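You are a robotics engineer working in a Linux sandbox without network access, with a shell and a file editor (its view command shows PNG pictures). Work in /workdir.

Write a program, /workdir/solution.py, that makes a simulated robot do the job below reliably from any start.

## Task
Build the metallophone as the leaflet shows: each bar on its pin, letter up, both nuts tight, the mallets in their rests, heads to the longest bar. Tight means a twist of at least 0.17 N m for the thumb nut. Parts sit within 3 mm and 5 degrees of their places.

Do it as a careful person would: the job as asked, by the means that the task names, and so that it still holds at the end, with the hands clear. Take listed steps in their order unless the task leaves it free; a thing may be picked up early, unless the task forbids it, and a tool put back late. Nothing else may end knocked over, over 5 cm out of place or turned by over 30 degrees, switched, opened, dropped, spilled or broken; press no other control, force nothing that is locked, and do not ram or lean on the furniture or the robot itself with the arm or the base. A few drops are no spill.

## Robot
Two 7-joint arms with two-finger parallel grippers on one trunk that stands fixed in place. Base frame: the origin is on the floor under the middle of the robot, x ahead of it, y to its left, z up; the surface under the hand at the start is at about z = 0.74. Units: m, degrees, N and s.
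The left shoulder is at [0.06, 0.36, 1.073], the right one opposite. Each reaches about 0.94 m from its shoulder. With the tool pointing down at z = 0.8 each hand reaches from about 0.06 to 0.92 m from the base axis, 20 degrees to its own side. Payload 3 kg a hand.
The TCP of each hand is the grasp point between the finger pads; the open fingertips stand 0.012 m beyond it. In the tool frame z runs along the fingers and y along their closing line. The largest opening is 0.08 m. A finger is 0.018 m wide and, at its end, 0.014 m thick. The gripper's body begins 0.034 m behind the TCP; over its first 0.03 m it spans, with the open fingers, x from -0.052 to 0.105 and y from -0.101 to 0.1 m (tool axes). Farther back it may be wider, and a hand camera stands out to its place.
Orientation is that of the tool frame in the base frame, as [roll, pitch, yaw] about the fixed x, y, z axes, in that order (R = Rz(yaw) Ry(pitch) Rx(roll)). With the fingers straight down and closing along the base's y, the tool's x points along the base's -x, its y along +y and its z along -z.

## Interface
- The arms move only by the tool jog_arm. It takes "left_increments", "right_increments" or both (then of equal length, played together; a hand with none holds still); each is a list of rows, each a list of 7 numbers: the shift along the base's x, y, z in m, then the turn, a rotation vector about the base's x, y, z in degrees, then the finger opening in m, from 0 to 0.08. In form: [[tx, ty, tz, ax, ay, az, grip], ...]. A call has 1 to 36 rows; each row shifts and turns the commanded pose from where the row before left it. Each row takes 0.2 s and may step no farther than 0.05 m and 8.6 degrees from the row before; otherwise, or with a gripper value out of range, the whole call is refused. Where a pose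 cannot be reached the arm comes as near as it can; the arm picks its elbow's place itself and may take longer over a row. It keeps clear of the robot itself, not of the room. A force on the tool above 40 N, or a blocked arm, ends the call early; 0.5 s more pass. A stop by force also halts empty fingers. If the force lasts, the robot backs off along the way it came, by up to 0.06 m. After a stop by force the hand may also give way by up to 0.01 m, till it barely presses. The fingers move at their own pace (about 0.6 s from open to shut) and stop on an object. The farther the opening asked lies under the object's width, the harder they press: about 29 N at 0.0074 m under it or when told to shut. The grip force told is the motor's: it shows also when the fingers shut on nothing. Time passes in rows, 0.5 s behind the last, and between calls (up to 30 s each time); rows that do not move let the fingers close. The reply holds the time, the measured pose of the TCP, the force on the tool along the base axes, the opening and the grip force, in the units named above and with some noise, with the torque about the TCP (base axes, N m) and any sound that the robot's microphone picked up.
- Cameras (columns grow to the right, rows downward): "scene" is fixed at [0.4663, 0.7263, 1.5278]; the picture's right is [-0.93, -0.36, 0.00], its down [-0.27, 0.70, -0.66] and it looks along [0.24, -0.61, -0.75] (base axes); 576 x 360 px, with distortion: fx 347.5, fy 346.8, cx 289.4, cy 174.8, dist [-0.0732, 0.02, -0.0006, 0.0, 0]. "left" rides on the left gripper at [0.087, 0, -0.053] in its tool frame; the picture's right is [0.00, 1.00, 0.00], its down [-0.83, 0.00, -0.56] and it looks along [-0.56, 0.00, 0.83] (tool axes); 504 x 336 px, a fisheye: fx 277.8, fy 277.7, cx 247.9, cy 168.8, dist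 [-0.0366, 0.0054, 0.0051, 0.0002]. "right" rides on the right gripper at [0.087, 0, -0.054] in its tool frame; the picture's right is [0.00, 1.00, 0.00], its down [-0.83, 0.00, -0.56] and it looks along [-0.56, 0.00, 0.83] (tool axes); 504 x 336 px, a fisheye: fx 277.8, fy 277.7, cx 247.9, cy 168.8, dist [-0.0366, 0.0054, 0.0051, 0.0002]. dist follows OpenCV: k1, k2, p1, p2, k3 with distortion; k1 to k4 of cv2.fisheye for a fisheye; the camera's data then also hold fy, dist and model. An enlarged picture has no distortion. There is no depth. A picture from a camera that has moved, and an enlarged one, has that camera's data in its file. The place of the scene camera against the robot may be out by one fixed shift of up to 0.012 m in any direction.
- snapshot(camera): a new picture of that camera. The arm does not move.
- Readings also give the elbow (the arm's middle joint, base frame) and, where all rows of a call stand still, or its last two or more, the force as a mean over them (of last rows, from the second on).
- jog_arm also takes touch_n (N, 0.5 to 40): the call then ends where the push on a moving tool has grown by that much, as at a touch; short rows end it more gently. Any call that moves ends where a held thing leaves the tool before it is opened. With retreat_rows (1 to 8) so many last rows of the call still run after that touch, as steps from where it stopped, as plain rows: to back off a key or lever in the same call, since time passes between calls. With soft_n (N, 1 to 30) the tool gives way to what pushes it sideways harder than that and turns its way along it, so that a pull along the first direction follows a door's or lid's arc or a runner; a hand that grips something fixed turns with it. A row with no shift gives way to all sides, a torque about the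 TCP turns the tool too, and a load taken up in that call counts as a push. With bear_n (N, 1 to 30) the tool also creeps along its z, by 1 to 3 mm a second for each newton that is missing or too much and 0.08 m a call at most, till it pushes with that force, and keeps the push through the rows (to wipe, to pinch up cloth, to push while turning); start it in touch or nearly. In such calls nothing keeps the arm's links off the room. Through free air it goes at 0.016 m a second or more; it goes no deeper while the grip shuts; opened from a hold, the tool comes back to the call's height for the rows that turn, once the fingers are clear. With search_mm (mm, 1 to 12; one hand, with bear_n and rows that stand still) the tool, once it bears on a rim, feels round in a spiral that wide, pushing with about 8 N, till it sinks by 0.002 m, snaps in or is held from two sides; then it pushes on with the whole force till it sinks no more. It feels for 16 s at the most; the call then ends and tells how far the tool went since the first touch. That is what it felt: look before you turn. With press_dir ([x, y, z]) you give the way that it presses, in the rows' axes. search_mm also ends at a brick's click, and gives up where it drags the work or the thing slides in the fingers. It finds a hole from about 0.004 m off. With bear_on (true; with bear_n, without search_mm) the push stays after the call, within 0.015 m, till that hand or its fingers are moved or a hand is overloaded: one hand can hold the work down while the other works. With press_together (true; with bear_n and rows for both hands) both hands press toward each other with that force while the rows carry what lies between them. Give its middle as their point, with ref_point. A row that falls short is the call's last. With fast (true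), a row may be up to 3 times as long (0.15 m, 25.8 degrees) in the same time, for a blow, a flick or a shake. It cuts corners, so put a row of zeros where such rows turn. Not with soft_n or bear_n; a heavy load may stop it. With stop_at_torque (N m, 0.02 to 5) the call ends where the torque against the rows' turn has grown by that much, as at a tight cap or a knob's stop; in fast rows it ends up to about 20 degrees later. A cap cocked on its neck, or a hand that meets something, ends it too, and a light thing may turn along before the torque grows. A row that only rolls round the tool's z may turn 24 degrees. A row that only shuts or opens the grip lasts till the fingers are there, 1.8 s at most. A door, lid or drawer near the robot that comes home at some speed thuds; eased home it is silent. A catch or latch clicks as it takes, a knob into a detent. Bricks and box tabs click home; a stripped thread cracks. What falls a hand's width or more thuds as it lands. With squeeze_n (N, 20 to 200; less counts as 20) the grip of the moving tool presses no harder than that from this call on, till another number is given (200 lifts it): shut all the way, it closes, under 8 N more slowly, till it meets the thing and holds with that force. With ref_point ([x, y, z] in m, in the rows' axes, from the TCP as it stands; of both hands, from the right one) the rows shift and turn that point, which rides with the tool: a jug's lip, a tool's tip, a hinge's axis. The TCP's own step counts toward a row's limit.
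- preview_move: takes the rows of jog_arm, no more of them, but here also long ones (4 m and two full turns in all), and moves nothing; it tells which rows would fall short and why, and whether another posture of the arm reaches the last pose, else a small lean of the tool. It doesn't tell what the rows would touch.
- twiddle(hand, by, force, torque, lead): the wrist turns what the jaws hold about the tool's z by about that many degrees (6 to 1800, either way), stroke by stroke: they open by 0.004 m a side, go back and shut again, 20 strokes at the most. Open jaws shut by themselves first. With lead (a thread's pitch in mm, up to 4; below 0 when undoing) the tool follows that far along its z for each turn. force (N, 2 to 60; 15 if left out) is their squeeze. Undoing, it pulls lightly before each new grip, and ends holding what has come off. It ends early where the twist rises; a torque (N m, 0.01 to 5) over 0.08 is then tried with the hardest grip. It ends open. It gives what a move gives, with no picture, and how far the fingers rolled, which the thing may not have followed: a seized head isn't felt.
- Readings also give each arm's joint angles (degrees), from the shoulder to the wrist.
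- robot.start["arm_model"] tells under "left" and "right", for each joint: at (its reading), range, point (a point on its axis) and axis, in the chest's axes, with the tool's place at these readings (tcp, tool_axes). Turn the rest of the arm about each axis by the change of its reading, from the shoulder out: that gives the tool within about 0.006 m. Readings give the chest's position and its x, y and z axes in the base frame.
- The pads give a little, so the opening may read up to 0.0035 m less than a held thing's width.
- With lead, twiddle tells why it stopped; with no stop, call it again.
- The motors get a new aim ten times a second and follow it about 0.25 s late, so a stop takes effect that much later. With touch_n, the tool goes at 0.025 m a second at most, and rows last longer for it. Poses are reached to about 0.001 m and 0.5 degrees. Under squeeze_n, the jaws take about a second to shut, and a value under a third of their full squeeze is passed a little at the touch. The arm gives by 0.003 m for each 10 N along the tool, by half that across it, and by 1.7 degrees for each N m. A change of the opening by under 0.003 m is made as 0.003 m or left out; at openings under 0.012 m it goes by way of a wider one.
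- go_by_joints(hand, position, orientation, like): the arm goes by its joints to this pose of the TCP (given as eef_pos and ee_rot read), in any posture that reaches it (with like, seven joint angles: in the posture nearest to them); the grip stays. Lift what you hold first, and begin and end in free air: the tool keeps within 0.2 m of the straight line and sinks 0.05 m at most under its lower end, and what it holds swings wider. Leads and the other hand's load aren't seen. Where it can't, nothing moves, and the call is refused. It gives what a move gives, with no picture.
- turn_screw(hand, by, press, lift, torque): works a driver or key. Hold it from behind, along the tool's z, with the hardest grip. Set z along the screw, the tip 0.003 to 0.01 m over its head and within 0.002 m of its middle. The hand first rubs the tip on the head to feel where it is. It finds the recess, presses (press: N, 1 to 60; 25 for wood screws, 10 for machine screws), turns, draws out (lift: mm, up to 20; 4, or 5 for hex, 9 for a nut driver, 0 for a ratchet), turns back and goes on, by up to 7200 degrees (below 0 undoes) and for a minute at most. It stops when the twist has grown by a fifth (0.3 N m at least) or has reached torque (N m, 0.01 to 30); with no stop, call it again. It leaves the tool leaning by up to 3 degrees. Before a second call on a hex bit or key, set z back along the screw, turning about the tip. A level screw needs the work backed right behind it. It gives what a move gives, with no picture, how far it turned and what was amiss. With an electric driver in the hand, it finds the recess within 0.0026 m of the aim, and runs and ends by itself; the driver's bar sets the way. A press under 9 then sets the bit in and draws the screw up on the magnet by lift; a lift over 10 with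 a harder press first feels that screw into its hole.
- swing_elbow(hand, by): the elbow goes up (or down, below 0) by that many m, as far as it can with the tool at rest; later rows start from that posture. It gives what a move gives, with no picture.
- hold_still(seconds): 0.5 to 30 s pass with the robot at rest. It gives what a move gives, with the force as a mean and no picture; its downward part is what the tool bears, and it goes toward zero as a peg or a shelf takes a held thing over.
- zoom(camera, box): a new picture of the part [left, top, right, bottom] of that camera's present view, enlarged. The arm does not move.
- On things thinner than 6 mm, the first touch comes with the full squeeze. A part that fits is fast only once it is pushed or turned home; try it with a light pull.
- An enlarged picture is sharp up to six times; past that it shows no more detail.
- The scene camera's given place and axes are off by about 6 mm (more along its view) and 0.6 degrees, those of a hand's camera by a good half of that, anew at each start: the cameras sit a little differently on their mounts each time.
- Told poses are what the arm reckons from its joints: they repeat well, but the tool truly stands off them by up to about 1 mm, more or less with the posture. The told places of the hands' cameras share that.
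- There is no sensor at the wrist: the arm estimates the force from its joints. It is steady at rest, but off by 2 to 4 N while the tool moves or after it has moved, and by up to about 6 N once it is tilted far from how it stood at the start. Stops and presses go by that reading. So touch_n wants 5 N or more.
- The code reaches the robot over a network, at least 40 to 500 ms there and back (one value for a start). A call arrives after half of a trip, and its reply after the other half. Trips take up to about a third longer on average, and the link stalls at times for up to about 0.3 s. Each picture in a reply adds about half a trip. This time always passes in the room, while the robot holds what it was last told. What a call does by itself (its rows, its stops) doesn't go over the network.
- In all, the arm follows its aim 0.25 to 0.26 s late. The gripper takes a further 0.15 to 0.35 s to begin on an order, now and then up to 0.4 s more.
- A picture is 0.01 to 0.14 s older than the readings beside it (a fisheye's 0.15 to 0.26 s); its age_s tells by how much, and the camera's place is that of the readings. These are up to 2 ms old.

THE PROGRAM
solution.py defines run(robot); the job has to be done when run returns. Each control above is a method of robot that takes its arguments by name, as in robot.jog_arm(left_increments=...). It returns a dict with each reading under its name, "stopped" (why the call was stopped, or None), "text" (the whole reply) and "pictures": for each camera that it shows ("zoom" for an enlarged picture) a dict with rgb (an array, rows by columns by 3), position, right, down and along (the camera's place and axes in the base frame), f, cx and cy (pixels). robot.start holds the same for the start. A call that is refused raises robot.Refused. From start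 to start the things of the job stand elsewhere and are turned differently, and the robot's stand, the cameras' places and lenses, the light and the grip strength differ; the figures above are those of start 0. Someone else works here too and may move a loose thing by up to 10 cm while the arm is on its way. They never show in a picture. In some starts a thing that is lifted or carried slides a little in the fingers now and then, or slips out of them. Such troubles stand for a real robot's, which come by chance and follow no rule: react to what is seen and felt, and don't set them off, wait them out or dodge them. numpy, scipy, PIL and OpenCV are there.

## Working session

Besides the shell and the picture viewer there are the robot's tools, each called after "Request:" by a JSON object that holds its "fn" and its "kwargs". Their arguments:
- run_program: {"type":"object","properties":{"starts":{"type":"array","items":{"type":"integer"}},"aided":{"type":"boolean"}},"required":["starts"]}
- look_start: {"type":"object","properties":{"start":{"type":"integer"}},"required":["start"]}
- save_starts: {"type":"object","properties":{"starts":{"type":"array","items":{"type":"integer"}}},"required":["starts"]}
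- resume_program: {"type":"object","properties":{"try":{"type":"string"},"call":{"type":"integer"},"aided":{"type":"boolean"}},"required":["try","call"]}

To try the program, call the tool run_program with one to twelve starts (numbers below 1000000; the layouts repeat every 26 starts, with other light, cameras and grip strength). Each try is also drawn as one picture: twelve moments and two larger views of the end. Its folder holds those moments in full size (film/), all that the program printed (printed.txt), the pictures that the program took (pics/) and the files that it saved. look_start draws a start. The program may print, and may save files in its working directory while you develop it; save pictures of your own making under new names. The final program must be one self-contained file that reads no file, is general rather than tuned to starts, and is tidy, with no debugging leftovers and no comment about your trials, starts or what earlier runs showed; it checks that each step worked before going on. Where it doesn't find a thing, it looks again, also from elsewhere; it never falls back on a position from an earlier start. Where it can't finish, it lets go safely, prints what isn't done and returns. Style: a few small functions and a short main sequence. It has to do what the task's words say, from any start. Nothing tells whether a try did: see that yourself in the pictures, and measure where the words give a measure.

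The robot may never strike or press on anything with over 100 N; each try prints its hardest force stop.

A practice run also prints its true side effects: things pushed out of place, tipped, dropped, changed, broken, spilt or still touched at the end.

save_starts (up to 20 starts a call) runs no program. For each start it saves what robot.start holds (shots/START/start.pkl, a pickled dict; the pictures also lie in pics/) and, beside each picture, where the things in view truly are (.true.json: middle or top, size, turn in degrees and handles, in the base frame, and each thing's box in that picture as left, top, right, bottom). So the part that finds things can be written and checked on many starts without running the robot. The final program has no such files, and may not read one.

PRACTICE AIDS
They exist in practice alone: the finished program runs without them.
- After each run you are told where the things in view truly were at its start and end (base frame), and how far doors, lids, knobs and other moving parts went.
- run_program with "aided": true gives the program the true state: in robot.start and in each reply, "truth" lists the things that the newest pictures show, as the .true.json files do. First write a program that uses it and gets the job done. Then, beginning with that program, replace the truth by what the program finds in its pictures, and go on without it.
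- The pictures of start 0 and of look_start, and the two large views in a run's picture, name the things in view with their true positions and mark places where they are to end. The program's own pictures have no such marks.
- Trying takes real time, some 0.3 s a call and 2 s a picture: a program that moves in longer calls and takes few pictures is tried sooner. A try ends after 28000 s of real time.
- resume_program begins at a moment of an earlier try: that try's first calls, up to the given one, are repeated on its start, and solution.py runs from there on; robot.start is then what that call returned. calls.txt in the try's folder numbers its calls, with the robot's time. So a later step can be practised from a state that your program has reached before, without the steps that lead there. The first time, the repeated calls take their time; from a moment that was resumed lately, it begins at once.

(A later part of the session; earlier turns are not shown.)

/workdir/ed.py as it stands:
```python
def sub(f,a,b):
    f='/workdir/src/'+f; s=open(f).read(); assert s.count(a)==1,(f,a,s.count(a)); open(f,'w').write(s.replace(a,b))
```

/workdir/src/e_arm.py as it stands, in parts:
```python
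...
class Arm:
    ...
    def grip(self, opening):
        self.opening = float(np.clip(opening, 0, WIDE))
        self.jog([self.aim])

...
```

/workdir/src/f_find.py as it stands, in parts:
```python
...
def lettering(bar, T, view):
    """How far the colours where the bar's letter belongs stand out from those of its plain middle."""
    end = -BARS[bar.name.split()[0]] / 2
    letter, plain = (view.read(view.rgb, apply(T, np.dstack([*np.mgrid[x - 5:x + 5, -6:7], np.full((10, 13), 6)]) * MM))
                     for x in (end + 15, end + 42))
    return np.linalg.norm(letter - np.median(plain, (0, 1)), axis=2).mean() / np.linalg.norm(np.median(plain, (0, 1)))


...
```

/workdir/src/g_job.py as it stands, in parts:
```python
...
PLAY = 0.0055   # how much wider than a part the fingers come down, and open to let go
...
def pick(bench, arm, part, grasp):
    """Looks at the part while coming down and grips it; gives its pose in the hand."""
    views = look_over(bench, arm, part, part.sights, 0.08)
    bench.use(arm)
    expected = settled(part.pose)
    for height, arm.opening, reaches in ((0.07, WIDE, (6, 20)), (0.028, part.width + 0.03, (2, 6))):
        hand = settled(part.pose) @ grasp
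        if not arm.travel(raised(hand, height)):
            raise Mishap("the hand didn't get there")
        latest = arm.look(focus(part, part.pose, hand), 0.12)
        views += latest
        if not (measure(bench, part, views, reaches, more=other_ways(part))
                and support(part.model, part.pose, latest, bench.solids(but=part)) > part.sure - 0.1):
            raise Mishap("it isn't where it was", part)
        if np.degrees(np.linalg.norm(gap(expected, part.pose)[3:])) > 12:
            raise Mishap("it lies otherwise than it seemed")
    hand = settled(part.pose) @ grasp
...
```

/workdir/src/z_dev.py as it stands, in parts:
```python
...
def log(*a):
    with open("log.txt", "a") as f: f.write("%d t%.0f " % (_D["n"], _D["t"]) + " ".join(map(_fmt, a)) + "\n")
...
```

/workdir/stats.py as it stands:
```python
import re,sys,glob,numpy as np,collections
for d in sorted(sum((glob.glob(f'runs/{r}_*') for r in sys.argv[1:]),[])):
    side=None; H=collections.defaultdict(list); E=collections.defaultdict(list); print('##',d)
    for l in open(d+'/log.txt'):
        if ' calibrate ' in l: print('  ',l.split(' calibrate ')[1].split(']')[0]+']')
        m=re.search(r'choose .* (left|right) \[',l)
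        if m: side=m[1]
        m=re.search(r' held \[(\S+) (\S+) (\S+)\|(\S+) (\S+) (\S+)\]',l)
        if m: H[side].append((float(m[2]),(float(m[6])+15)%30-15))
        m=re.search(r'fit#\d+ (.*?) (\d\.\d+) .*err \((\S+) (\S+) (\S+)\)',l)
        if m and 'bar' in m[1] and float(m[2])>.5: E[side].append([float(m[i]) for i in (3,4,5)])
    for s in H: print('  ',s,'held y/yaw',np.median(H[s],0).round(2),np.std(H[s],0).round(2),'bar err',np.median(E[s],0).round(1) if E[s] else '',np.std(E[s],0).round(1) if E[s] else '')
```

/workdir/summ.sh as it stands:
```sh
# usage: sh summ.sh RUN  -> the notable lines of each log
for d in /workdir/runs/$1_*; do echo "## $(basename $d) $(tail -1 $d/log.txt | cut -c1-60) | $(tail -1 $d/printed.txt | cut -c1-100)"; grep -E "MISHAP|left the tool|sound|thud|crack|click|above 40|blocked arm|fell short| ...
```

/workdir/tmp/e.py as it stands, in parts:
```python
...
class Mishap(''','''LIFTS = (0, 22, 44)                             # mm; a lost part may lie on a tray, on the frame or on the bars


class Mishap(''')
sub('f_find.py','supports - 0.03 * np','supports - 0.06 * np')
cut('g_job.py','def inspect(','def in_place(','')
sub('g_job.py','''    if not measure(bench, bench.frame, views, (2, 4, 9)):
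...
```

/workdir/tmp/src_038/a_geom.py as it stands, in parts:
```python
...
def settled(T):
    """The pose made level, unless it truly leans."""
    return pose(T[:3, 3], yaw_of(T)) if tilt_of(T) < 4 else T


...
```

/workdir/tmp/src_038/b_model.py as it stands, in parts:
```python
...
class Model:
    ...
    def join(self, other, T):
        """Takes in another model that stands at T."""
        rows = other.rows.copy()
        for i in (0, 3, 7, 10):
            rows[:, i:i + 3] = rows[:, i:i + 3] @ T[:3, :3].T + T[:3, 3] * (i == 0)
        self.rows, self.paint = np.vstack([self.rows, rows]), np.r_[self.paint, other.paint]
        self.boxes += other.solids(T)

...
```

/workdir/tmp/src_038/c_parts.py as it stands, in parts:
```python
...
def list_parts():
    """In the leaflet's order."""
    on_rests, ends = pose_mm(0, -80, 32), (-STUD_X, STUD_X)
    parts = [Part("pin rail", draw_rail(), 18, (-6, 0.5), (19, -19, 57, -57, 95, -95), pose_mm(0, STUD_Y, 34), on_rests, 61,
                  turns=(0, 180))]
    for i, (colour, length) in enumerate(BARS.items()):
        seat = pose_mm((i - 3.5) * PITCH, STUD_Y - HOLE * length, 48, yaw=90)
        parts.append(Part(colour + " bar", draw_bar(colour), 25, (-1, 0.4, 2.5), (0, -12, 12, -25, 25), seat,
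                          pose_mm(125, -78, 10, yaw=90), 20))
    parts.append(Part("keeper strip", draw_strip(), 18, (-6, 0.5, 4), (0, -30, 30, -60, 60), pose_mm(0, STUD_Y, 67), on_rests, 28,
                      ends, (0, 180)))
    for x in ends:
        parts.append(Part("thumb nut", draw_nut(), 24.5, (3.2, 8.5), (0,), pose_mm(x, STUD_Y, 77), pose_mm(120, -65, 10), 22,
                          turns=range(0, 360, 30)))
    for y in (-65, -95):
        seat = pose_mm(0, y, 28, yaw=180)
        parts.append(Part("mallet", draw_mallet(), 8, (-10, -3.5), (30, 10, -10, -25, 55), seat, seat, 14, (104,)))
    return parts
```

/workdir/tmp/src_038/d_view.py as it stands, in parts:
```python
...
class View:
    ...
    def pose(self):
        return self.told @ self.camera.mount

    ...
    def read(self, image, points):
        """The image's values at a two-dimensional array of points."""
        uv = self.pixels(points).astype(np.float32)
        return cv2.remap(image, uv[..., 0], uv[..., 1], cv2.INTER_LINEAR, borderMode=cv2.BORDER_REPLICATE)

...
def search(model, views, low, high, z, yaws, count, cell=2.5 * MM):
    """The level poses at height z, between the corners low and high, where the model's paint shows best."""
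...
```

Request:
{"fn": "run_program", "kwargs": {"starts": [7,20,21,22,25,16,5,18], "aided": true}}

```text
start 7: the program ran to its end; ended at 1838 s after 669 calls; force stops 0; side effects: none; picture: runs/040_start7/film.png
truly, at the start (base frame, m): metallophone frame middle [0.799, 0.029, 0.784], turned -97.0 degrees; pin rail middle [0.765, 0.388, 0.77], turned 0.0 degrees; keeper strip middle [0.745, -0.333, 0.759], turned 0.0 degrees; red tone bar middle [0.838, -0.223, 0.757], turned -90.0 degrees; orange tone bar middle [0.672, 0.335, 0.757], turned -90.0 degrees; yellow tone bar middle [0.857, 0.277, 0.757], turned -90.0 degrees; green tone bar middle [0.653, -0.28, 0.757], turned -90.0 degrees; teal tone bar middle [0.857, 0.335, 0.757], turned -90.0 degrees; blue tone bar middle [0.653, -0.222, 0.757], turned -90.0 degrees; purple tone bar middle [0.672, 0.277, 0.757], turned -90.0 degrees; white tone bar middle [0.838, -0.281, 0.757], turned -90.0 degrees; mallet middle [0.765, 0.434, 0.758], turned 180.0 degrees; mallet middle [0.745, -0.379, 0.758], turned 180.0 degrees; thumb nut middle [0.608, 0.431, 0.751], turned -180.0 degrees; thumb nut middle [0.582, -0.383, 0.751], turned -88.0 degrees; keeper tray middle [0.745, -0.298, 0.749], turned -90.0 degrees
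truly, at the end (base frame, m): metallophone frame middle [0.68, 0.027, 0.784], turned -90.0 degrees; pin rail middle [0.752, 0.028, 0.79], turned 90.0 degrees; keeper strip middle [0.753, 0.027, 0.812], turned 90.0 degrees; red tone bar middle [0.711, 0.161, 0.791], turned -91.0 degrees; orange tone bar middle [0.714, 0.123, 0.791], turned -90.0 degrees; yellow tone bar middle [0.716, 0.085, 0.791], turned -90.0 degrees; green tone bar middle [0.717, 0.047, 0.791], turned -90.0 degrees; teal tone bar middle [0.719, 0.009, 0.791], turned -90.0 degrees; blue tone bar middle [0.722, -0.029, 0.791], turned -91.0 degrees; purple tone bar middle [0.723, -0.068, 0.791], turned -90.0 degrees; white tone bar middle [0.723, -0.106, 0.791], turned -90.0 degrees; mallet middle [0.616, 0.027, 0.768], turned -90.0 degrees; mallet middle [0.587, 0.026, 0.768], turned -90.0 degrees; thumb nut middle [0.752, 0.198, 0.823], turned 154.0 degrees; thumb nut middle [0.752, -0.142, 0.823], turned -117.0 degrees; pin rail tray middle [0.765, 0.355, 0.749], turned -90.0 degrees
The metallophone is built.

start 20: the program ran to its end; ended at 1713 s after 741 calls; force stops 0; side effects: none; picture: runs/040_start20/film.png
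truly, at the start (base frame, m): metallophone frame middle [0.803, 0.082, 0.784], turned -91.0 degrees; pin rail middle [0.765, 0.438, 0.77], turned 0.0 degrees; keeper strip middle [0.763, -0.273, 0.759], turned 2.0 degrees; red tone bar middle [0.852, -0.159, 0.757], turned -88.0 degrees; orange tone bar middle [0.672, 0.385, 0.757], turned -90.0 degrees; yellow tone bar middle [0.857, 0.327, 0.757], turned -90.0 degrees; green tone bar middle [0.669, -0.223, 0.757], turned -88.0 degrees; teal tone bar middle [0.857, 0.385, 0.757], turned -90.0 degrees; blue tone bar middle [0.667, -0.165, 0.757], turned -88.0 degrees; purple tone bar middle [0.672, 0.327, 0.757], turned -90.0 degrees; white tone bar middle [0.854, -0.217, 0.757], turned -88.0 degrees; mallet middle [0.765, 0.484, 0.758], turned 180.0 degrees; mallet middle [0.765, -0.319, 0.758], turned -178.0 degrees; thumb nut middle [0.608, 0.481, 0.751], turned -180.0 degrees; thumb nut middle [0.608, -0.322, 0.751], turned -178.0 degrees; keeper tray middle [0.762, -0.238, 0.749], turned -88.0 degrees
truly, at the end (base frame, m): metallophone frame middle [0.68, 0.084, 0.784], turned -90.0 degrees; pin rail middle [0.753, 0.084, 0.79], turned -90.0 degrees; keeper strip middle [0.753, 0.085, 0.812], turned 90.0 degrees; red tone bar middle [0.711, 0.218, 0.791], turned -90.0 degrees; orange tone bar middle [0.714, 0.179, 0.791], turned -90.0 degrees; yellow tone bar middle [0.716, 0.141, 0.791], turned -90.0 degrees; green tone bar middle [0.718, 0.104, 0.791], turned -90.0 degrees; teal tone bar middle [0.72, 0.064, 0.791], turned -90.0 degrees; blue tone bar middle [0.722, 0.027, 0.791], turned -91.0 degrees; purple tone bar middle [0.724, -0.011, 0.791], turned -90.0 degrees; white tone bar middle [0.725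, -0.048, 0.791], turned -90.0 degrees; mallet middle [0.617, 0.084, 0.768], turned -90.0 degrees; mallet middle [0.587, 0.083, 0.768], turned -90.0 degrees; thumb nut middle [0.752, 0.254, 0.823], turned 154.0 degrees; thumb nut middle [0.753, -0.086, 0.823], turned 152.0 degrees; pin rail tray middle [0.765, 0.403, 0.749], turned -90.0 degrees
The metallophone is built.

start 21: the program ran to its end; ended at 1897 s after 749 calls; force stops 0; side effects: none; picture: runs/040_start21/film.png
truly, at the start (base frame, m): metallophone frame middle [0.805, 0.084, 0.784], turned -90.0 degrees; pin rail middle [0.765, 0.438, 0.77], turned 0.0 degrees; keeper strip middle [0.773, -0.272, 0.759], turned 2.0 degrees; red tone bar middle [0.861, -0.158, 0.757], turned -88.0 degrees; orange tone bar middle [0.673, 0.385, 0.757], turned -90.0 degrees; yellow tone bar middle [0.858, 0.327, 0.757], turned -90.0 degrees; green tone bar middle [0.678, -0.223, 0.757], turned -88.0 degrees; teal tone bar middle [0.858, 0.385, 0.757], turned -90.0 degrees; blue tone bar middle [0.676, -0.165, 0.757], turned -88.0 degrees; purple tone bar middle [0.673, 0.327, 0.757], turned -90.0 degrees; white tone bar middle [0.863, -0.216, 0.757], turned -88.0 degrees; mallet middle [0.765, 0.483, 0.758], turned 180.0 degrees; mallet middle [0.775, -0.318, 0.758], turned -178.0 degrees; thumb nut middle [0.608, 0.481, 0.751], turned 180.0 degrees; thumb nut middle [0.618, -0.322, 0.751], turned -178.0 degrees; keeper tray middle [0.771, -0.237, 0.749], turned -88.0 degrees
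truly, at the end (base frame, m): metallophone frame middle [0.679, 0.082, 0.784], turned -90.0 degrees; pin rail middle [0.751, 0.082, 0.79], turned -90.0 degrees; keeper strip middle [0.751, 0.082, 0.812], turned 90.0 degrees; red tone bar middle [0.709, 0.215, 0.791], turned -90.0 degrees; orange tone bar middle [0.712, 0.177, 0.791], turned -90.0 degrees; yellow tone bar middle [0.714, 0.139, 0.791], turned -90.0 degrees; green tone bar middle [0.715, 0.101, 0.791], turned -91.0 degrees; teal tone bar middle [0.718, 0.063, 0.791], turned -90.0 degrees; blue tone bar middle [0.72, 0.025, 0.791], turned -90.0 degrees; purple tone bar middle [0.721, -0.012, 0.791], turned -90.0 degrees; white tone bar middle [0.723, -0.052, 0.791], turned -90.0 degrees; mallet middle [0.614, 0.082, 0.768], turned -90.0 degrees; mallet middle [0.585, 0.082, 0.768], turned -90.0 degrees; thumb nut middle [0.751, 0.252, 0.823], turned 147.0 degrees; thumb nut middle [0.751, -0.088, 0.823], turned 150.0 degrees; pin rail tray middle [0.765, 0.403, 0.749], turned -90.0 degrees
The metallophone is built.

start 22: the program ran to its end; ended at 1824 s after 749 calls; force stops 0; side effects: none; picture: runs/040_start22/film.png
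truly, at the start (base frame, m): metallophone frame middle [0.767, 0.074, 0.784], turned -86.0 degrees; pin rail middle [0.765, 0.438, 0.77], turned 0.0 degrees; keeper strip middle [0.755, -0.286, 0.759], turned 1.0 degrees; red tone bar middle [0.846, -0.174, 0.757], turned -89.0 degrees; orange tone bar middle [0.673, 0.385, 0.757], turned -90.0 degrees; yellow tone bar middle [0.858, 0.327, 0.757], turned -90.0 degrees; green tone bar middle [0.662, -0.233, 0.757], turned -89.0 degrees; teal tone bar middle [0.858, 0.385, 0.757], turned -90.0 degrees; blue tone bar middle [0.661, -0.175, 0.757], turned -89.0 degrees; purple tone bar middle [0.673, 0.327, 0.757], turned -90.0 degrees; white tone bar middle [0.847, -0.232, 0.757], turned -89.0 degrees; mallet middle [0.765, 0.483, 0.758], turned 180.0 degrees; mallet middle [0.755, -0.331, 0.758], turned -179.0 degrees; thumb nut middle [0.608, 0.481, 0.751], turned 180.0 degrees; thumb nut middle [0.598, -0.33, 0.751], turned -179.0 degrees; keeper tray middle [0.754, -0.251, 0.749], turned -89.0 degrees
truly, at the end (base frame, m): metallophone frame middle [0.68, 0.077, 0.784], turned -90.0 degrees; pin rail middle [0.752, 0.077, 0.79], turned -90.0 degrees; keeper strip middle [0.753, 0.077, 0.812], turned 90.0 degrees; red tone bar middle [0.711, 0.208, 0.791], turned -90.0 degrees; orange tone bar middle [0.713, 0.172, 0.791], turned -90.0 degrees; yellow tone bar middle [0.715, 0.133, 0.791], turned -89.0 degrees; green tone bar middle [0.717, 0.097, 0.791], turned -90.0 degrees; teal tone bar middle [0.719, 0.058, 0.791], turned -90.0 degrees; blue tone bar middle [0.72, 0.02, 0.791], turned -90.0 degrees; purple tone bar middle [0.722, -0.018, 0.791], turned -90.0 degrees; white tone bar middle [0.723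, -0.056, 0.791], turned -90.0 degrees; mallet middle [0.617, 0.075, 0.768], turned -90.0 degrees; mallet middle [0.586, 0.075, 0.768], turned -90.0 degrees; thumb nut middle [0.751, 0.247, 0.823], turned 132.0 degrees; thumb nut middle [0.753, -0.093, 0.823], turned 150.0 degrees; pin rail tray middle [0.765, 0.403, 0.749], turned -90.0 degrees
The metallophone is built.

start 25: the program ran to its end; ended at 1825 s after 737 calls; force stops 0; side effects: none; picture: runs/040_start25/film.png
truly, at the start (base frame, m): metallophone frame middle [0.791, 0.076, 0.784], turned -88.0 degrees; pin rail middle [0.765, 0.438, 0.77], turned 0.0 degrees; keeper strip middle [0.769, -0.281, 0.759], turned 1.0 degrees; red tone bar middle [0.86, -0.168, 0.757], turned -89.0 degrees; orange tone bar middle [0.673, 0.385, 0.757], turned -90.0 degrees; yellow tone bar middle [0.858, 0.327, 0.757], turned -90.0 degrees; green tone bar middle [0.676, -0.23, 0.757], turned -89.0 degrees; teal tone bar middle [0.858, 0.385, 0.757], turned -90.0 degrees; blue tone bar middle [0.674, -0.172, 0.757], turned -89.0 degrees; purple tone bar middle [0.673, 0.327, 0.757], turned -90.0 degrees; white tone bar middle [0.861, -0.226, 0.757], turned -89.0 degrees; mallet middle [0.765, 0.483, 0.758], turned 180.0 degrees; mallet middle [0.77, -0.327, 0.758], turned -179.0 degrees; thumb nut middle [0.608, 0.481, 0.751], turned 180.0 degrees; thumb nut middle [0.613, -0.327, 0.751], turned -179.0 degrees; keeper tray middle [0.769, -0.246, 0.749], turned -89.0 degrees
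truly, at the end (base frame, m): metallophone frame middle [0.68, 0.078, 0.784], turned -90.0 degrees; pin rail middle [0.753, 0.078, 0.79], turned -90.0 degrees; keeper strip middle [0.752, 0.078, 0.812], turned 90.0 degrees; red tone bar middle [0.712, 0.211, 0.791], turned -90.0 degrees; orange tone bar middle [0.714, 0.173, 0.791], turned -90.0 degrees; yellow tone bar middle [0.717, 0.135, 0.791], turned -90.0 degrees; green tone bar middle [0.717, 0.097, 0.791], turned -90.0 degrees; teal tone bar middle [0.719, 0.059, 0.791], turned -90.0 degrees; blue tone bar middle [0.722, 0.022, 0.791], turned -90.0 degrees; purple tone bar middle [0.723, -0.017, 0.791], turned -90.0 degrees; white tone bar middle [0.724, -0.055, 0.791], turned -90.0 degrees; mallet middle [0.616, 0.078, 0.768], turned -90.0 degrees; mallet middle [0.586, 0.079, 0.768], turned -90.0 degrees; thumb nut middle [0.752, 0.249, 0.823], turned 149.0 degrees; thumb nut middle [0.752, -0.091, 0.823], turned 149.0 degrees; pin rail tray middle [0.765, 0.403, 0.749], turned -90.0 degrees
The metallophone is built.

start 16: the program ran to its end; ended at 1041 s after 544 calls; force stops 0; side effects: none; picture: runs/040_start16/film.png
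truly, at the start (base frame, m): metallophone frame middle [0.743, 0.086, 0.784], turned 180.0 degrees; pin rail middle [0.765, 0.488, 0.77], turned 0.0 degrees; keeper strip middle [0.764, -0.22, 0.759], turned 1.0 degrees; red tone bar middle [0.854, -0.108, 0.757], turned -89.0 degrees; orange tone bar middle [0.673, 0.435, 0.757], turned -90.0 degrees; yellow tone bar middle [0.858, 0.377, 0.757], turned -90.0 degrees; green tone bar middle [0.67, -0.169, 0.757], turned -89.0 degrees; teal tone bar middle [0.858, 0.435, 0.757], turned -90.0 degrees; blue tone bar middle [0.669, -0.111, 0.757], turned -89.0 degrees; purple tone bar middle [0.673, 0.377, 0.757], turned -90.0 degrees; white tone bar middle [0.855, -0.166, 0.757], turned -89.0 degrees; mallet middle [0.765, 0.533, 0.758], turned 180.0 degrees; mallet middle [0.765, -0.266, 0.758], turned -179.0 degrees; thumb nut middle [0.574, 0.528, 0.753], turned 180.0 degrees; thumb nut middle [0.583, -0.118, 0.752], turned 52.0 degrees; keeper tray middle [0.763, -0.185, 0.749], turned -89.0 degrees
truly, at the end (base frame, m): metallophone frame middle [0.68, 0.135, 0.784], turned -90.0 degrees; pin rail middle [0.752, 0.135, 0.79], turned -90.0 degrees; keeper strip middle [0.752, 0.136, 0.812], turned 90.0 degrees; red tone bar middle [0.711, 0.267, 0.791], turned -90.0 degrees; orange tone bar middle [0.713, 0.231, 0.791], turned -90.0 degrees; yellow tone bar middle [0.716, 0.193, 0.791], turned -90.0 degrees; green tone bar middle [0.717, 0.156, 0.791], turned -90.0 degrees; teal tone bar middle [0.718, 0.117, 0.791], turned -90.0 degrees; blue tone bar middle [0.721, 0.078, 0.791], turned -90.0 degrees; purple tone bar middle [0.723, 0.041, 0.791], turned -90.0 degrees; white tone bar middle [0.724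, 0.003, 0.791], turned -90.0 degrees; mallet middle [0.765, 0.533, 0.758], turned 180.0 degrees; mallet middle [0.765, -0.266, 0.758], turned -179.0 degrees; thumb nut middle [0.574, 0.527, 0.754], turned 180.0 degrees; thumb nut middle [0.583, -0.118, 0.752], turned 52.0 degrees; pin rail tray middle [0.765, 0.452, 0.749], turned -90.0 degrees
Not done: a thumb nut is stuck fast to its tray. Not in place: thumb nut, thumb nut, mallet, mallet

start 5: the program ran to its end; ended at 1719 s after 781 calls; force stops 1, the hardest at 40 N; side effects: none; picture: runs/040_start5/film.png
truly, at the start (base frame, m): metallophone frame middle [0.807, 0.088, 0.784], turned -88.0 degrees; pin rail middle [0.765, 0.438, 0.77], turned 0.0 degrees; keeper strip middle [0.765, -0.278, 0.759], turned 0.0 degrees; red tone bar middle [0.858, -0.167, 0.757], turned -90.0 degrees; orange tone bar middle [0.673, 0.385, 0.757], turned -90.0 degrees; yellow tone bar middle [0.857, 0.327, 0.757], turned -90.0 degrees; green tone bar middle [0.672, -0.225, 0.757], turned -90.0 degrees; teal tone bar middle [0.858, 0.385, 0.757], turned -90.0 degrees; blue tone bar middle [0.672, -0.167, 0.757], turned -90.0 degrees; purple tone bar middle [0.673, 0.327, 0.757], turned -90.0 degrees; white tone bar middle [0.858, -0.225, 0.757], turned -90.0 degrees; mallet middle [0.765, 0.484, 0.758], turned -180.0 degrees; mallet middle [0.765, -0.324, 0.758], turned 180.0 degrees; thumb nut middle [0.595, 0.499, 0.752], turned -57.0 degrees; thumb nut middle [0.562, -0.33, 0.749], turned 12.0 degrees; keeper tray middle [0.765, -0.243, 0.749], turned -90.0 degrees
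truly, at the end (base frame, m): metallophone frame middle [0.68, 0.078, 0.784], turned -90.0 degrees; pin rail middle [0.752, 0.079, 0.79], turned -90.0 degrees; keeper strip middle [0.753, 0.079, 0.812], turned 90.0 degrees; red tone bar middle [0.71, 0.211, 0.791], turned -89.0 degrees; orange tone bar middle [0.714, 0.173, 0.791], turned -90.0 degrees; yellow tone bar middle [0.715, 0.136, 0.791], turned -90.0 degrees; green tone bar middle [0.717, 0.098, 0.791], turned -90.0 degrees; teal tone bar middle [0.719, 0.06, 0.791], turned -90.0 degrees; blue tone bar middle [0.721, 0.023, 0.791], turned -90.0 degrees; purple tone bar middle [0.722, -0.016, 0.791], turned -90.0 degrees; white tone bar middle [0.724, -0.054, 0.791], turned -90.0 degrees; mallet middle [0.616, 0.078, 0.768], turned -90.0 degrees; mallet middle [0.587, 0.077, 0.768], turned -89.0 degrees; thumb nut middle [0.751, 0.249, 0.823], turned -88.0 degrees; thumb nut middle [0.753, -0.091, 0.823], turned -18.0 degrees; pin rail tray middle [0.765, 0.403, 0.749], turned -90.0 degrees
The metallophone is built.

start 18: the program ran to its end; ended at 1728 s after 797 calls; force stops 0; side effects: none; picture: runs/040_start18/film.png
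truly, at the start (base frame, m): metallophone frame middle [0.794, 0.133, 0.784], turned -94.0 degrees; pin rail middle [0.765, 0.488, 0.77], turned 0.0 degrees; keeper strip middle [0.764, -0.224, 0.759], turned -1.0 degrees; red tone bar middle [0.858, -0.115, 0.757], turned -91.0 degrees; orange tone bar middle [0.673, 0.435, 0.757], turned -90.0 degrees; yellow tone bar middle [0.858, 0.377, 0.757], turned -90.0 degrees; green tone bar middle [0.672, -0.17, 0.757], turned -91.0 degrees; teal tone bar middle [0.858, 0.435, 0.757], turned -90.0 degrees; blue tone bar middle [0.673, -0.112, 0.757], turned -91.0 degrees; purple tone bar middle [0.673, 0.377, 0.757], turned -90.0 degrees; white tone bar middle [0.857, -0.173, 0.757], turned -91.0 degrees; mallet middle [0.765, 0.533, 0.758], turned 180.0 degrees; mallet middle [0.763, -0.27, 0.758], turned 179.0 degrees; thumb nut middle [0.608, 0.531, 0.751], turned 180.0 degrees; thumb nut middle [0.587, -0.274, 0.751], turned 113.0 degrees; keeper tray middle [0.764, -0.189, 0.749], turned -91.0 degrees
truly, at the end (base frame, m): metallophone frame middle [0.68, 0.132, 0.784], turned -90.0 degrees; pin rail middle [0.753, 0.132, 0.79], turned -90.0 degrees; keeper strip middle [0.753, 0.132, 0.812], turned 90.0 degrees; red tone bar middle [0.711, 0.265, 0.791], turned -90.0 degrees; orange tone bar middle [0.714, 0.227, 0.791], turned -90.0 degrees; yellow tone bar middle [0.716, 0.189, 0.791], turned -90.0 degrees; green tone bar middle [0.717, 0.15, 0.791], turned -90.0 degrees; teal tone bar middle [0.719, 0.111, 0.791], turned -89.0 degrees; blue tone bar middle [0.721, 0.076, 0.791], turned -91.0 degrees; purple tone bar middle [0.723, 0.036, 0.791], turned -90.0 degrees; white tone bar middle [0.724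, -0.002, 0.791], turned -90.0 degrees; mallet middle [0.616, 0.132, 0.768], turned -90.0 degrees; mallet middle [0.586, 0.131, 0.768], turned -90.0 degrees; thumb nut middle [0.752, 0.302, 0.823], turned 145.0 degrees; thumb nut middle [0.753, -0.038, 0.823], turned 77.0 degrees; pin rail tray middle [0.765, 0.453, 0.749], turned -90.0 degrees
The metallophone is built.
```

```bash
cd /workdir; sh summ.sh 040; grep -hE "frame carried|DETOUR|UNWIND" runs/040_*/log.txt | cut -c1-150; grep -h comes_free runs/040_*/log.txt | awk '{printf "%s %s; ",$4,$5}'; echo; grep -B8 -A3 "40 N" runs/040_start5/log.txt | cut -c1-180; python3 stats.py 040 | tail -40
```

```text
## 040_start16 544 t1041 END real 1737 | Not done: a thumb nut is stuck fast to its tray. Not in place: thumb nut, thumb nut, mallet, mallet
217 t438 STOP jog_arm stopped in row 3 (left hand): the held thing left the tool; the commanded pose is now the measured one
217 t438 MISHAP yellow bar the hand didn't get there
## 040_start18 797 t1728 END real 2411 | The metallophone is built.
221 t438 STOP jog_arm stopped in row 3 (left hand): the held thing left the tool; the commanded pose is now the measured one
221 t438 MISHAP yellow bar the hand didn't get there
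399 t736 STOP jog_arm stopped in row 5 (right hand): the held thing left the tool; the commanded pose is now the measured one
399 t736 MISHAP white bar the hand didn't get there
556 t1050 STOP jog_arm stopped in row 4 (left hand): the held thing left the tool; the commanded pose is now the measured one
560 t1053 MISHAP thumb nut it isn't in the fingers
## 040_start20 741 t1713 END real 2348 | The metallophone is built.
## 040_start21 749 t1897 END real 2436 | The metallophone is built.
## 040_start22 749 t1824 END real 2393 | The metallophone is built.
## 040_start25 737 t1825 END real 2367 | The metallophone is built.
## 040_start5 781 t1719 END real 2394 | The metallophone is built.
615 t1299 MISHAP thumb nut it lies otherwise than it seemed
## 040_start7 669 t1837 END real 2215 | The metallophone is built.
67 t172 frame carried 0.0138
67 t169 frame carried 0.0139
67 t172 frame carried 0.014
67 t188 frame carried 0.0139
71 t184 frame carried 0.0138
71 t187 frame carried 0.0139
67 t166 frame carried 0.0139
71 t197 frame carried 0.0139
144 t367 DETOUR [712.2 160.1 870.0|0.2 -23.1 -0.3] [683.4 132.5 889.0|0.0 0.0 -135.0]
(19.54 14.04); (7.27 44.32); (3.37 7.42); (5.56 18.76); (5.08 25.59); (3.37 17.45); (6.54 28.38); (4.89 17.95); (4.17 25.32); (3.08 16.91); (4.59 25.18); (3.35 17.73); (5.5 25.44); (4.81 14.48); (4.58 25.53); (2 21.26); 
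141 t302   fit#21 red bar 0.92 [602.3 -46.0 784.0|-0.1 0.1 0.0] d (-0 -0 -0.3 -0 0 0.1) err (-0.7 -0 1) tilt 0
141 t302 held [-2.9 -0.0 -11.8|0.0 12.0 0.1]
149 t314   fit#22 frame 0.71 [680.8 78.9 740.2|0.0 -0.0 -90.3] d (-0.5 -0.1 0.8 -0 0 -0.1) err (0.8 -0.1 0.7) tilt 0
149 t314   fit#23 red bar 0.83 [602.7 -46.0 751.1|0.0 0.6 -0.0] d (0.2 0.3 1.7 0 0.6 0.2) err (-0.3 -0 0.1) tilt 0
149 t314 offset red bar (-108 -258.36 -37.14 0.04 0.6 0.31)
149 t314 choose red bar 52 left [0.0 0.0 12.4|0.0 0.0 0.0] [712.1 211.7 788.2|-0.0 -0.0 -0.3] [-0.6 17.6 -18.7 103.8 6.6 60.0 -21.9]
154 t331   fit#24 red bar 0.86 [602.6 -45.8 749.5|-0.2 0.3 0.1] d (-0.1 0.2 -1.5 -0.2 -0.3 0.1) err (-0.4 0.2 -1.5) tilt 0
159 t336   fit#25 red bar 0.81 [602.6 -45.9 749.9|-0.0 0.3 0.3] d (0 -0 0.4 0.1 0.1 0.2) err (-0.4 0.1 -1.1) tilt 0
162 t343 STOP jog_arm stopped in row 1 (left hand): the force on the tool passed its limit at 40 N (the readings are from after the stop); the commanded pose is now the measured on
162 t343 gripped 0.0273 [0.2 0.1 -13.4|0.1 0.4 -0.1] (-0.2 -0.1 1 -0.1 -0.1 0.1) (1 2.5 1.7)
168 t350   fit#26 red bar 0.82 [712.7 211.1 822.1|0.3 0.5 -0.3] d (0.6 -0.1 -0.3 0 0.4 -0.1) err (-0.3 0.1 0.1) tilt 0
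168 t350 held [0.8 -0.1 -13.7|0.0 0.4 -0.1]
## runs/040_start16
   left (-0.14 -2.69 6.47 0.57 -0.02 -0.16) [0.85 0.95 1.0 0.81 0.81 0.77 0.91 1.0]
   right (1.19 -0.56 -6.02 -0.26 -0.27 -0.09) [0.88 0.99 0.9 1.0 0.82 0.97 0.91 0.9]
   left held y/yaw [-0.6  0.1] [0.39 0.15] bar err [-0.5 -0.7 -1. ] [0.4 0.4 0.4]
   right held y/yaw [0.4 0.2] [0.24 0.07] bar err [-0.1  0.8 -0.1] [0.4 0.7 0.7]
## runs/040_start18
   left (-1.25 0.78 9.41 0.04 0.19 -0.38) [0.9 0.9 0.91 0.97 0.84 0.99 1.0 0.99]
   right (0.25 -0.46 -1.55 0.05 -0.05 -0.06) [0.63 0.99 0.93 1.0 0.82 0.95 0.92 0.9]
   left held y/yaw [0.3 0.3] [0.4  0.26] bar err [-0.3  0.3 -0.5] [0.3 0.3 0.8]
   right held y/yaw [ 0.2 -0.1] [0.46 0.14] bar err [-0.2 -0.5  0.2] [0.4 0.8 0.6]
## runs/040_start20
   left (2.81 -0.47 5.36 0.07 0.01 -0.02) [0.96 0.9 0.91 1.0 0.96 0.75 0.95 0.99]
   right (-0.69 0.27 -6.22 0.27 0.13 0.08) [0.74 0.97 0.88 0.95 0.78 0.96 0.9 0.9]
   left held y/yaw [0. 0.] [0.2  0.15] bar err [ 0.  -0.4 -0.9] [0.5 0.3 0.5]
   right held y/yaw [0.15 0.  ] [0.38 0.09] bar err [-0.2 -0.1 -0.2] [0.3 0.4 0.6]
## runs/040_start21
   left (3.12 -3.24 2.63 0.12 0.01 0.55) [0.82 0.89 0.86 0.51 0.93 0.73 0.93 0.73]
   right (-1.41 3.42 2.8 0.23 -0.17 0.06) [0.86 0.98 0.9 1.0 0.84 0.97 1.0 0.97]
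   left held y/yaw [ 0.1 -0.1] [0.21 0.17] bar err [0.1 0.9 0.1] [0.4 0.3 0.5]
   right held y/yaw [ 0.  -0.4] [0.58 0.2 ] bar err [ 0.4 -0.6 -0.2] [0.5 0.9 0.7]
## runs/040_start22
   left (-1.98 0.32 -1.08 0.14 -0.17 -0.04) [0.85 0.81 0.9 0.92 0.8 0.58 0.98 0.98]
   right (-0.26 0.66 -2.01 -0.18 0.07 0.02) [0.82 0.99 0.92 1.0 0.82 0.97 0.97 0.9]
   left held y/yaw [0.2 0.1] [0.33 0.17] bar err [-0.7  0.6 -1.5] [0.3 0.3 0.4]
   right held y/yaw [-0.5 -0.2] [0.28 0.12] bar err [ 0.2 -0.3  0.1] [0.5 0.4 0.7]
## runs/040_start25
   left (1.18 -1.33 -5.16 -0.21 0.36 -0.22) [0.86 0.86 0.91 0.72 0.84 0.72 0.84 0.89]
   right (1.6 0.76 -0.79 0.13 0.31 0.05) [0.78 0.87 0.92 1.0 0.83 0.86 0.89 0.92]
   left held y/yaw [0. 0.] [0.34 0.15] bar err [ 0.1 -0.4  0.1] [0.3 0.3 0.9]
   right held y/yaw [-1.  0.] [0.26 0.12] bar err [-0.5 -0.8  0.3] [0.5 0.4 0.4]
## runs/040_start5
   left (2.67 0.75 5.33 -0.01 0.24 0.38) [0.87 0.99 0.94 0.3 0.85 0.68 0.88 1.0]
   right (-0.91 2.24 -7.01 -0.21 0.01 0.07) [0.92 0.98 0.96 0.43 0.87 0.96 0.98 0.91]
   left held y/yaw [-0.2  0. ] [0.14 0.11] bar err [ 0.  -0.2 -0.3] [0.4 0.4 0.4]
   right held y/yaw [ 0.2  -0.15] [0.27 0.13] bar err [-0.5  0.   0.8] [0.7 0.3 0.5]
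## runs/040_start7
   left (-1.96 -0.3 -0.7 0.21 0.04 -0.15) [0.94 0.74 0.91 0.96 0.95 0.89 0.98 1.0]
   right (0.57 -3.04 -5.65 -0.04 0.06 0.2) [0.86 1.0 1.0 0.92 0.87 0.96 1.0 1.0]
   left held y/yaw [0.3 0.1] [0.2  0.12] bar err [-0.6  0.2 -1.4] [0.4 0.3 0.5]
   right held y/yaw [ 0.5 -0.1] [0.31 0.11] bar err [ 0.7 -0.1  0.8] [0.7 0.4 1. ]
```

```bash
cd /workdir && cat > tmp/x.py <<'EOF'
import glob,re
for f in sorted(glob.glob('/workdir/runs/0[2-4]*/log.txt')):
    L=open(f).read().split('\n'); g=None; name=None
    for i,l in enumerate(L):
        if ' gripped ' in l: g=l.split()[:2]
        if ' choose ' in l: name=' '.join(l.split()[3:5])
        if 'left the tool' in l and g:
            n,t=l.split()[:2]
            rec=[x for x in L[i:i+12] if 'recognise' in x]
            print(f.split('/')[3],name,'calls',int(n)-int(g[0]),'dt',int(t[1:])-int(g[1][1:]),re.search(r'row \d+',l).group(0),'thud' if 'thud' in L[i+1] else '', rec[0][-40:] if rec else '')
EOF
python3 - < tmp/x.py
```

```text
025_start17 teal bar calls 2 dt 4 row 5  1.4 -0.3 3.0] err (-0.4 0.1 -1.6) tilt 0
031_start16 keeper strip calls 2 dt 3 row 5  0.0 0.3 1.3] err (-11.2 0.1 -6.5) tilt 0
031_start16 thumb nut calls 3 dt 5 row 9  .1 -1.9 0.1] err (1.8 -2.9 -5.5) tilt 10
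031_start16 thumb nut calls 2 dt 2 row 4  5 -0.3 0.0] err (-0.6 -2.5 -6.7) tilt 12
031_start23 frame 5 calls 2 dt 4 row 9  .0 -0.0 -35.2] err (0.8 0.8 -0.4) tilt 0
031_start23 thumb nut calls 2 dt 3 row 5  |-1.8 -0.2 0.0] err (0.1 3.9 4.6) tilt 0
032_start16 thumb nut calls 25 dt 30 row 6  
036_start16 thumb nut calls 6 dt 7 row 8  4.2 -0.7 0.0] err (3.2 -4.8 -7.8) tilt 9
037_start16 thumb nut calls 7 dt 8 row 9  -4.1 -1.1 0.0] err (1.7 -3.1 -5) tilt 11
037_start16 thumb nut calls 7 dt 8 row 6  4 1.1 0.0] err (15.8 -27.6 -38.5) tilt 9
038_start16 thumb nut calls 8 dt 8 row 9  -4.1 -1.8 0.1] err (1.3 -2.2 -4) tilt 10
038_start16 thumb nut calls 8 dt 8 row 6  .4 -0.7 0.0] err (5.1 -8.6 -15.1) tilt 6
039_start10 yellow bar calls 2 dt 3 row 4  6 -0.2 -1.7] err (-0.8 -0.9 -2.7) tilt 0
039_start15 purple bar calls 2 dt 2 row 4  |-0.2 -1.1 3.1] err (2.4 0.5 0.7) tilt 0
039_start17 red bar calls 3 dt 6 row 11  132 t334 recognise red bar 0 None 
039_start17 teal bar calls 2 dt 3 row 4  -0.8 0.1 4.1] err (-0.8 0.5 -1.7) tilt 0
039_start18 frame 1 calls 2 dt 3 row 4  0.0 -0.0 -95.3] err (0.7 -1 -1.1) tilt 0
039_start18 keeper strip calls 3 dt 5 row 8 thud 4.0 -0.5] err (55.7 -179.1 1.7) tilt 179
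039_start19 pin rail calls 2 dt 2 row 4  |-0.3 0.7 0.9] err (0.2 -0.2 1.8) tilt 0
040_start16 yellow bar calls 2 dt 2 row 3  7 -0.1 -1.4] err (-0.9 -1.7 -2.8) tilt 0
040_start18 yellow bar calls 2 dt 3 row 3  |-1.5 0.8 0.2] err (0.1 0.5 -1.3) tilt 0
040_start18 white bar calls 2 dt 4 row 5  .6 -1.0 0.7] err (-0.2 -3.3 -0.3) tilt 0
040_start18 thumb nut calls 2 dt 2 row 4  .5 -0.1 -0.0] err (-0.4 0.1 -1.9) tilt 0
```

```bash
cd /workdir && cat > tmp/x.py <<'EOF'
from ed import sub
sub('c_parts.py','(-1, 0.4, 2.5)','(-1, 1.5, 2.8)')
sub('g_job.py','''    hand = settled(part.pose) @ grasp
    arm.grip(part.width + PLAY)
''','''    if part.kind == "bar": log("letter", part.name, np.array([lettering(part, T, v) for v in views for T in (part.pose, part.pose @ pose(yaw=180))]))  #dev
    hand = settled(part.pose) @ grasp
    arm.grip(part.width + PLAY)
''')
EOF
python3 - < tmp/x.py; sh mk.sh; rm -rf runs/00* runs/01* runs/02[0-4]*; du -sh runs
```

```text
8.6G	runs
```

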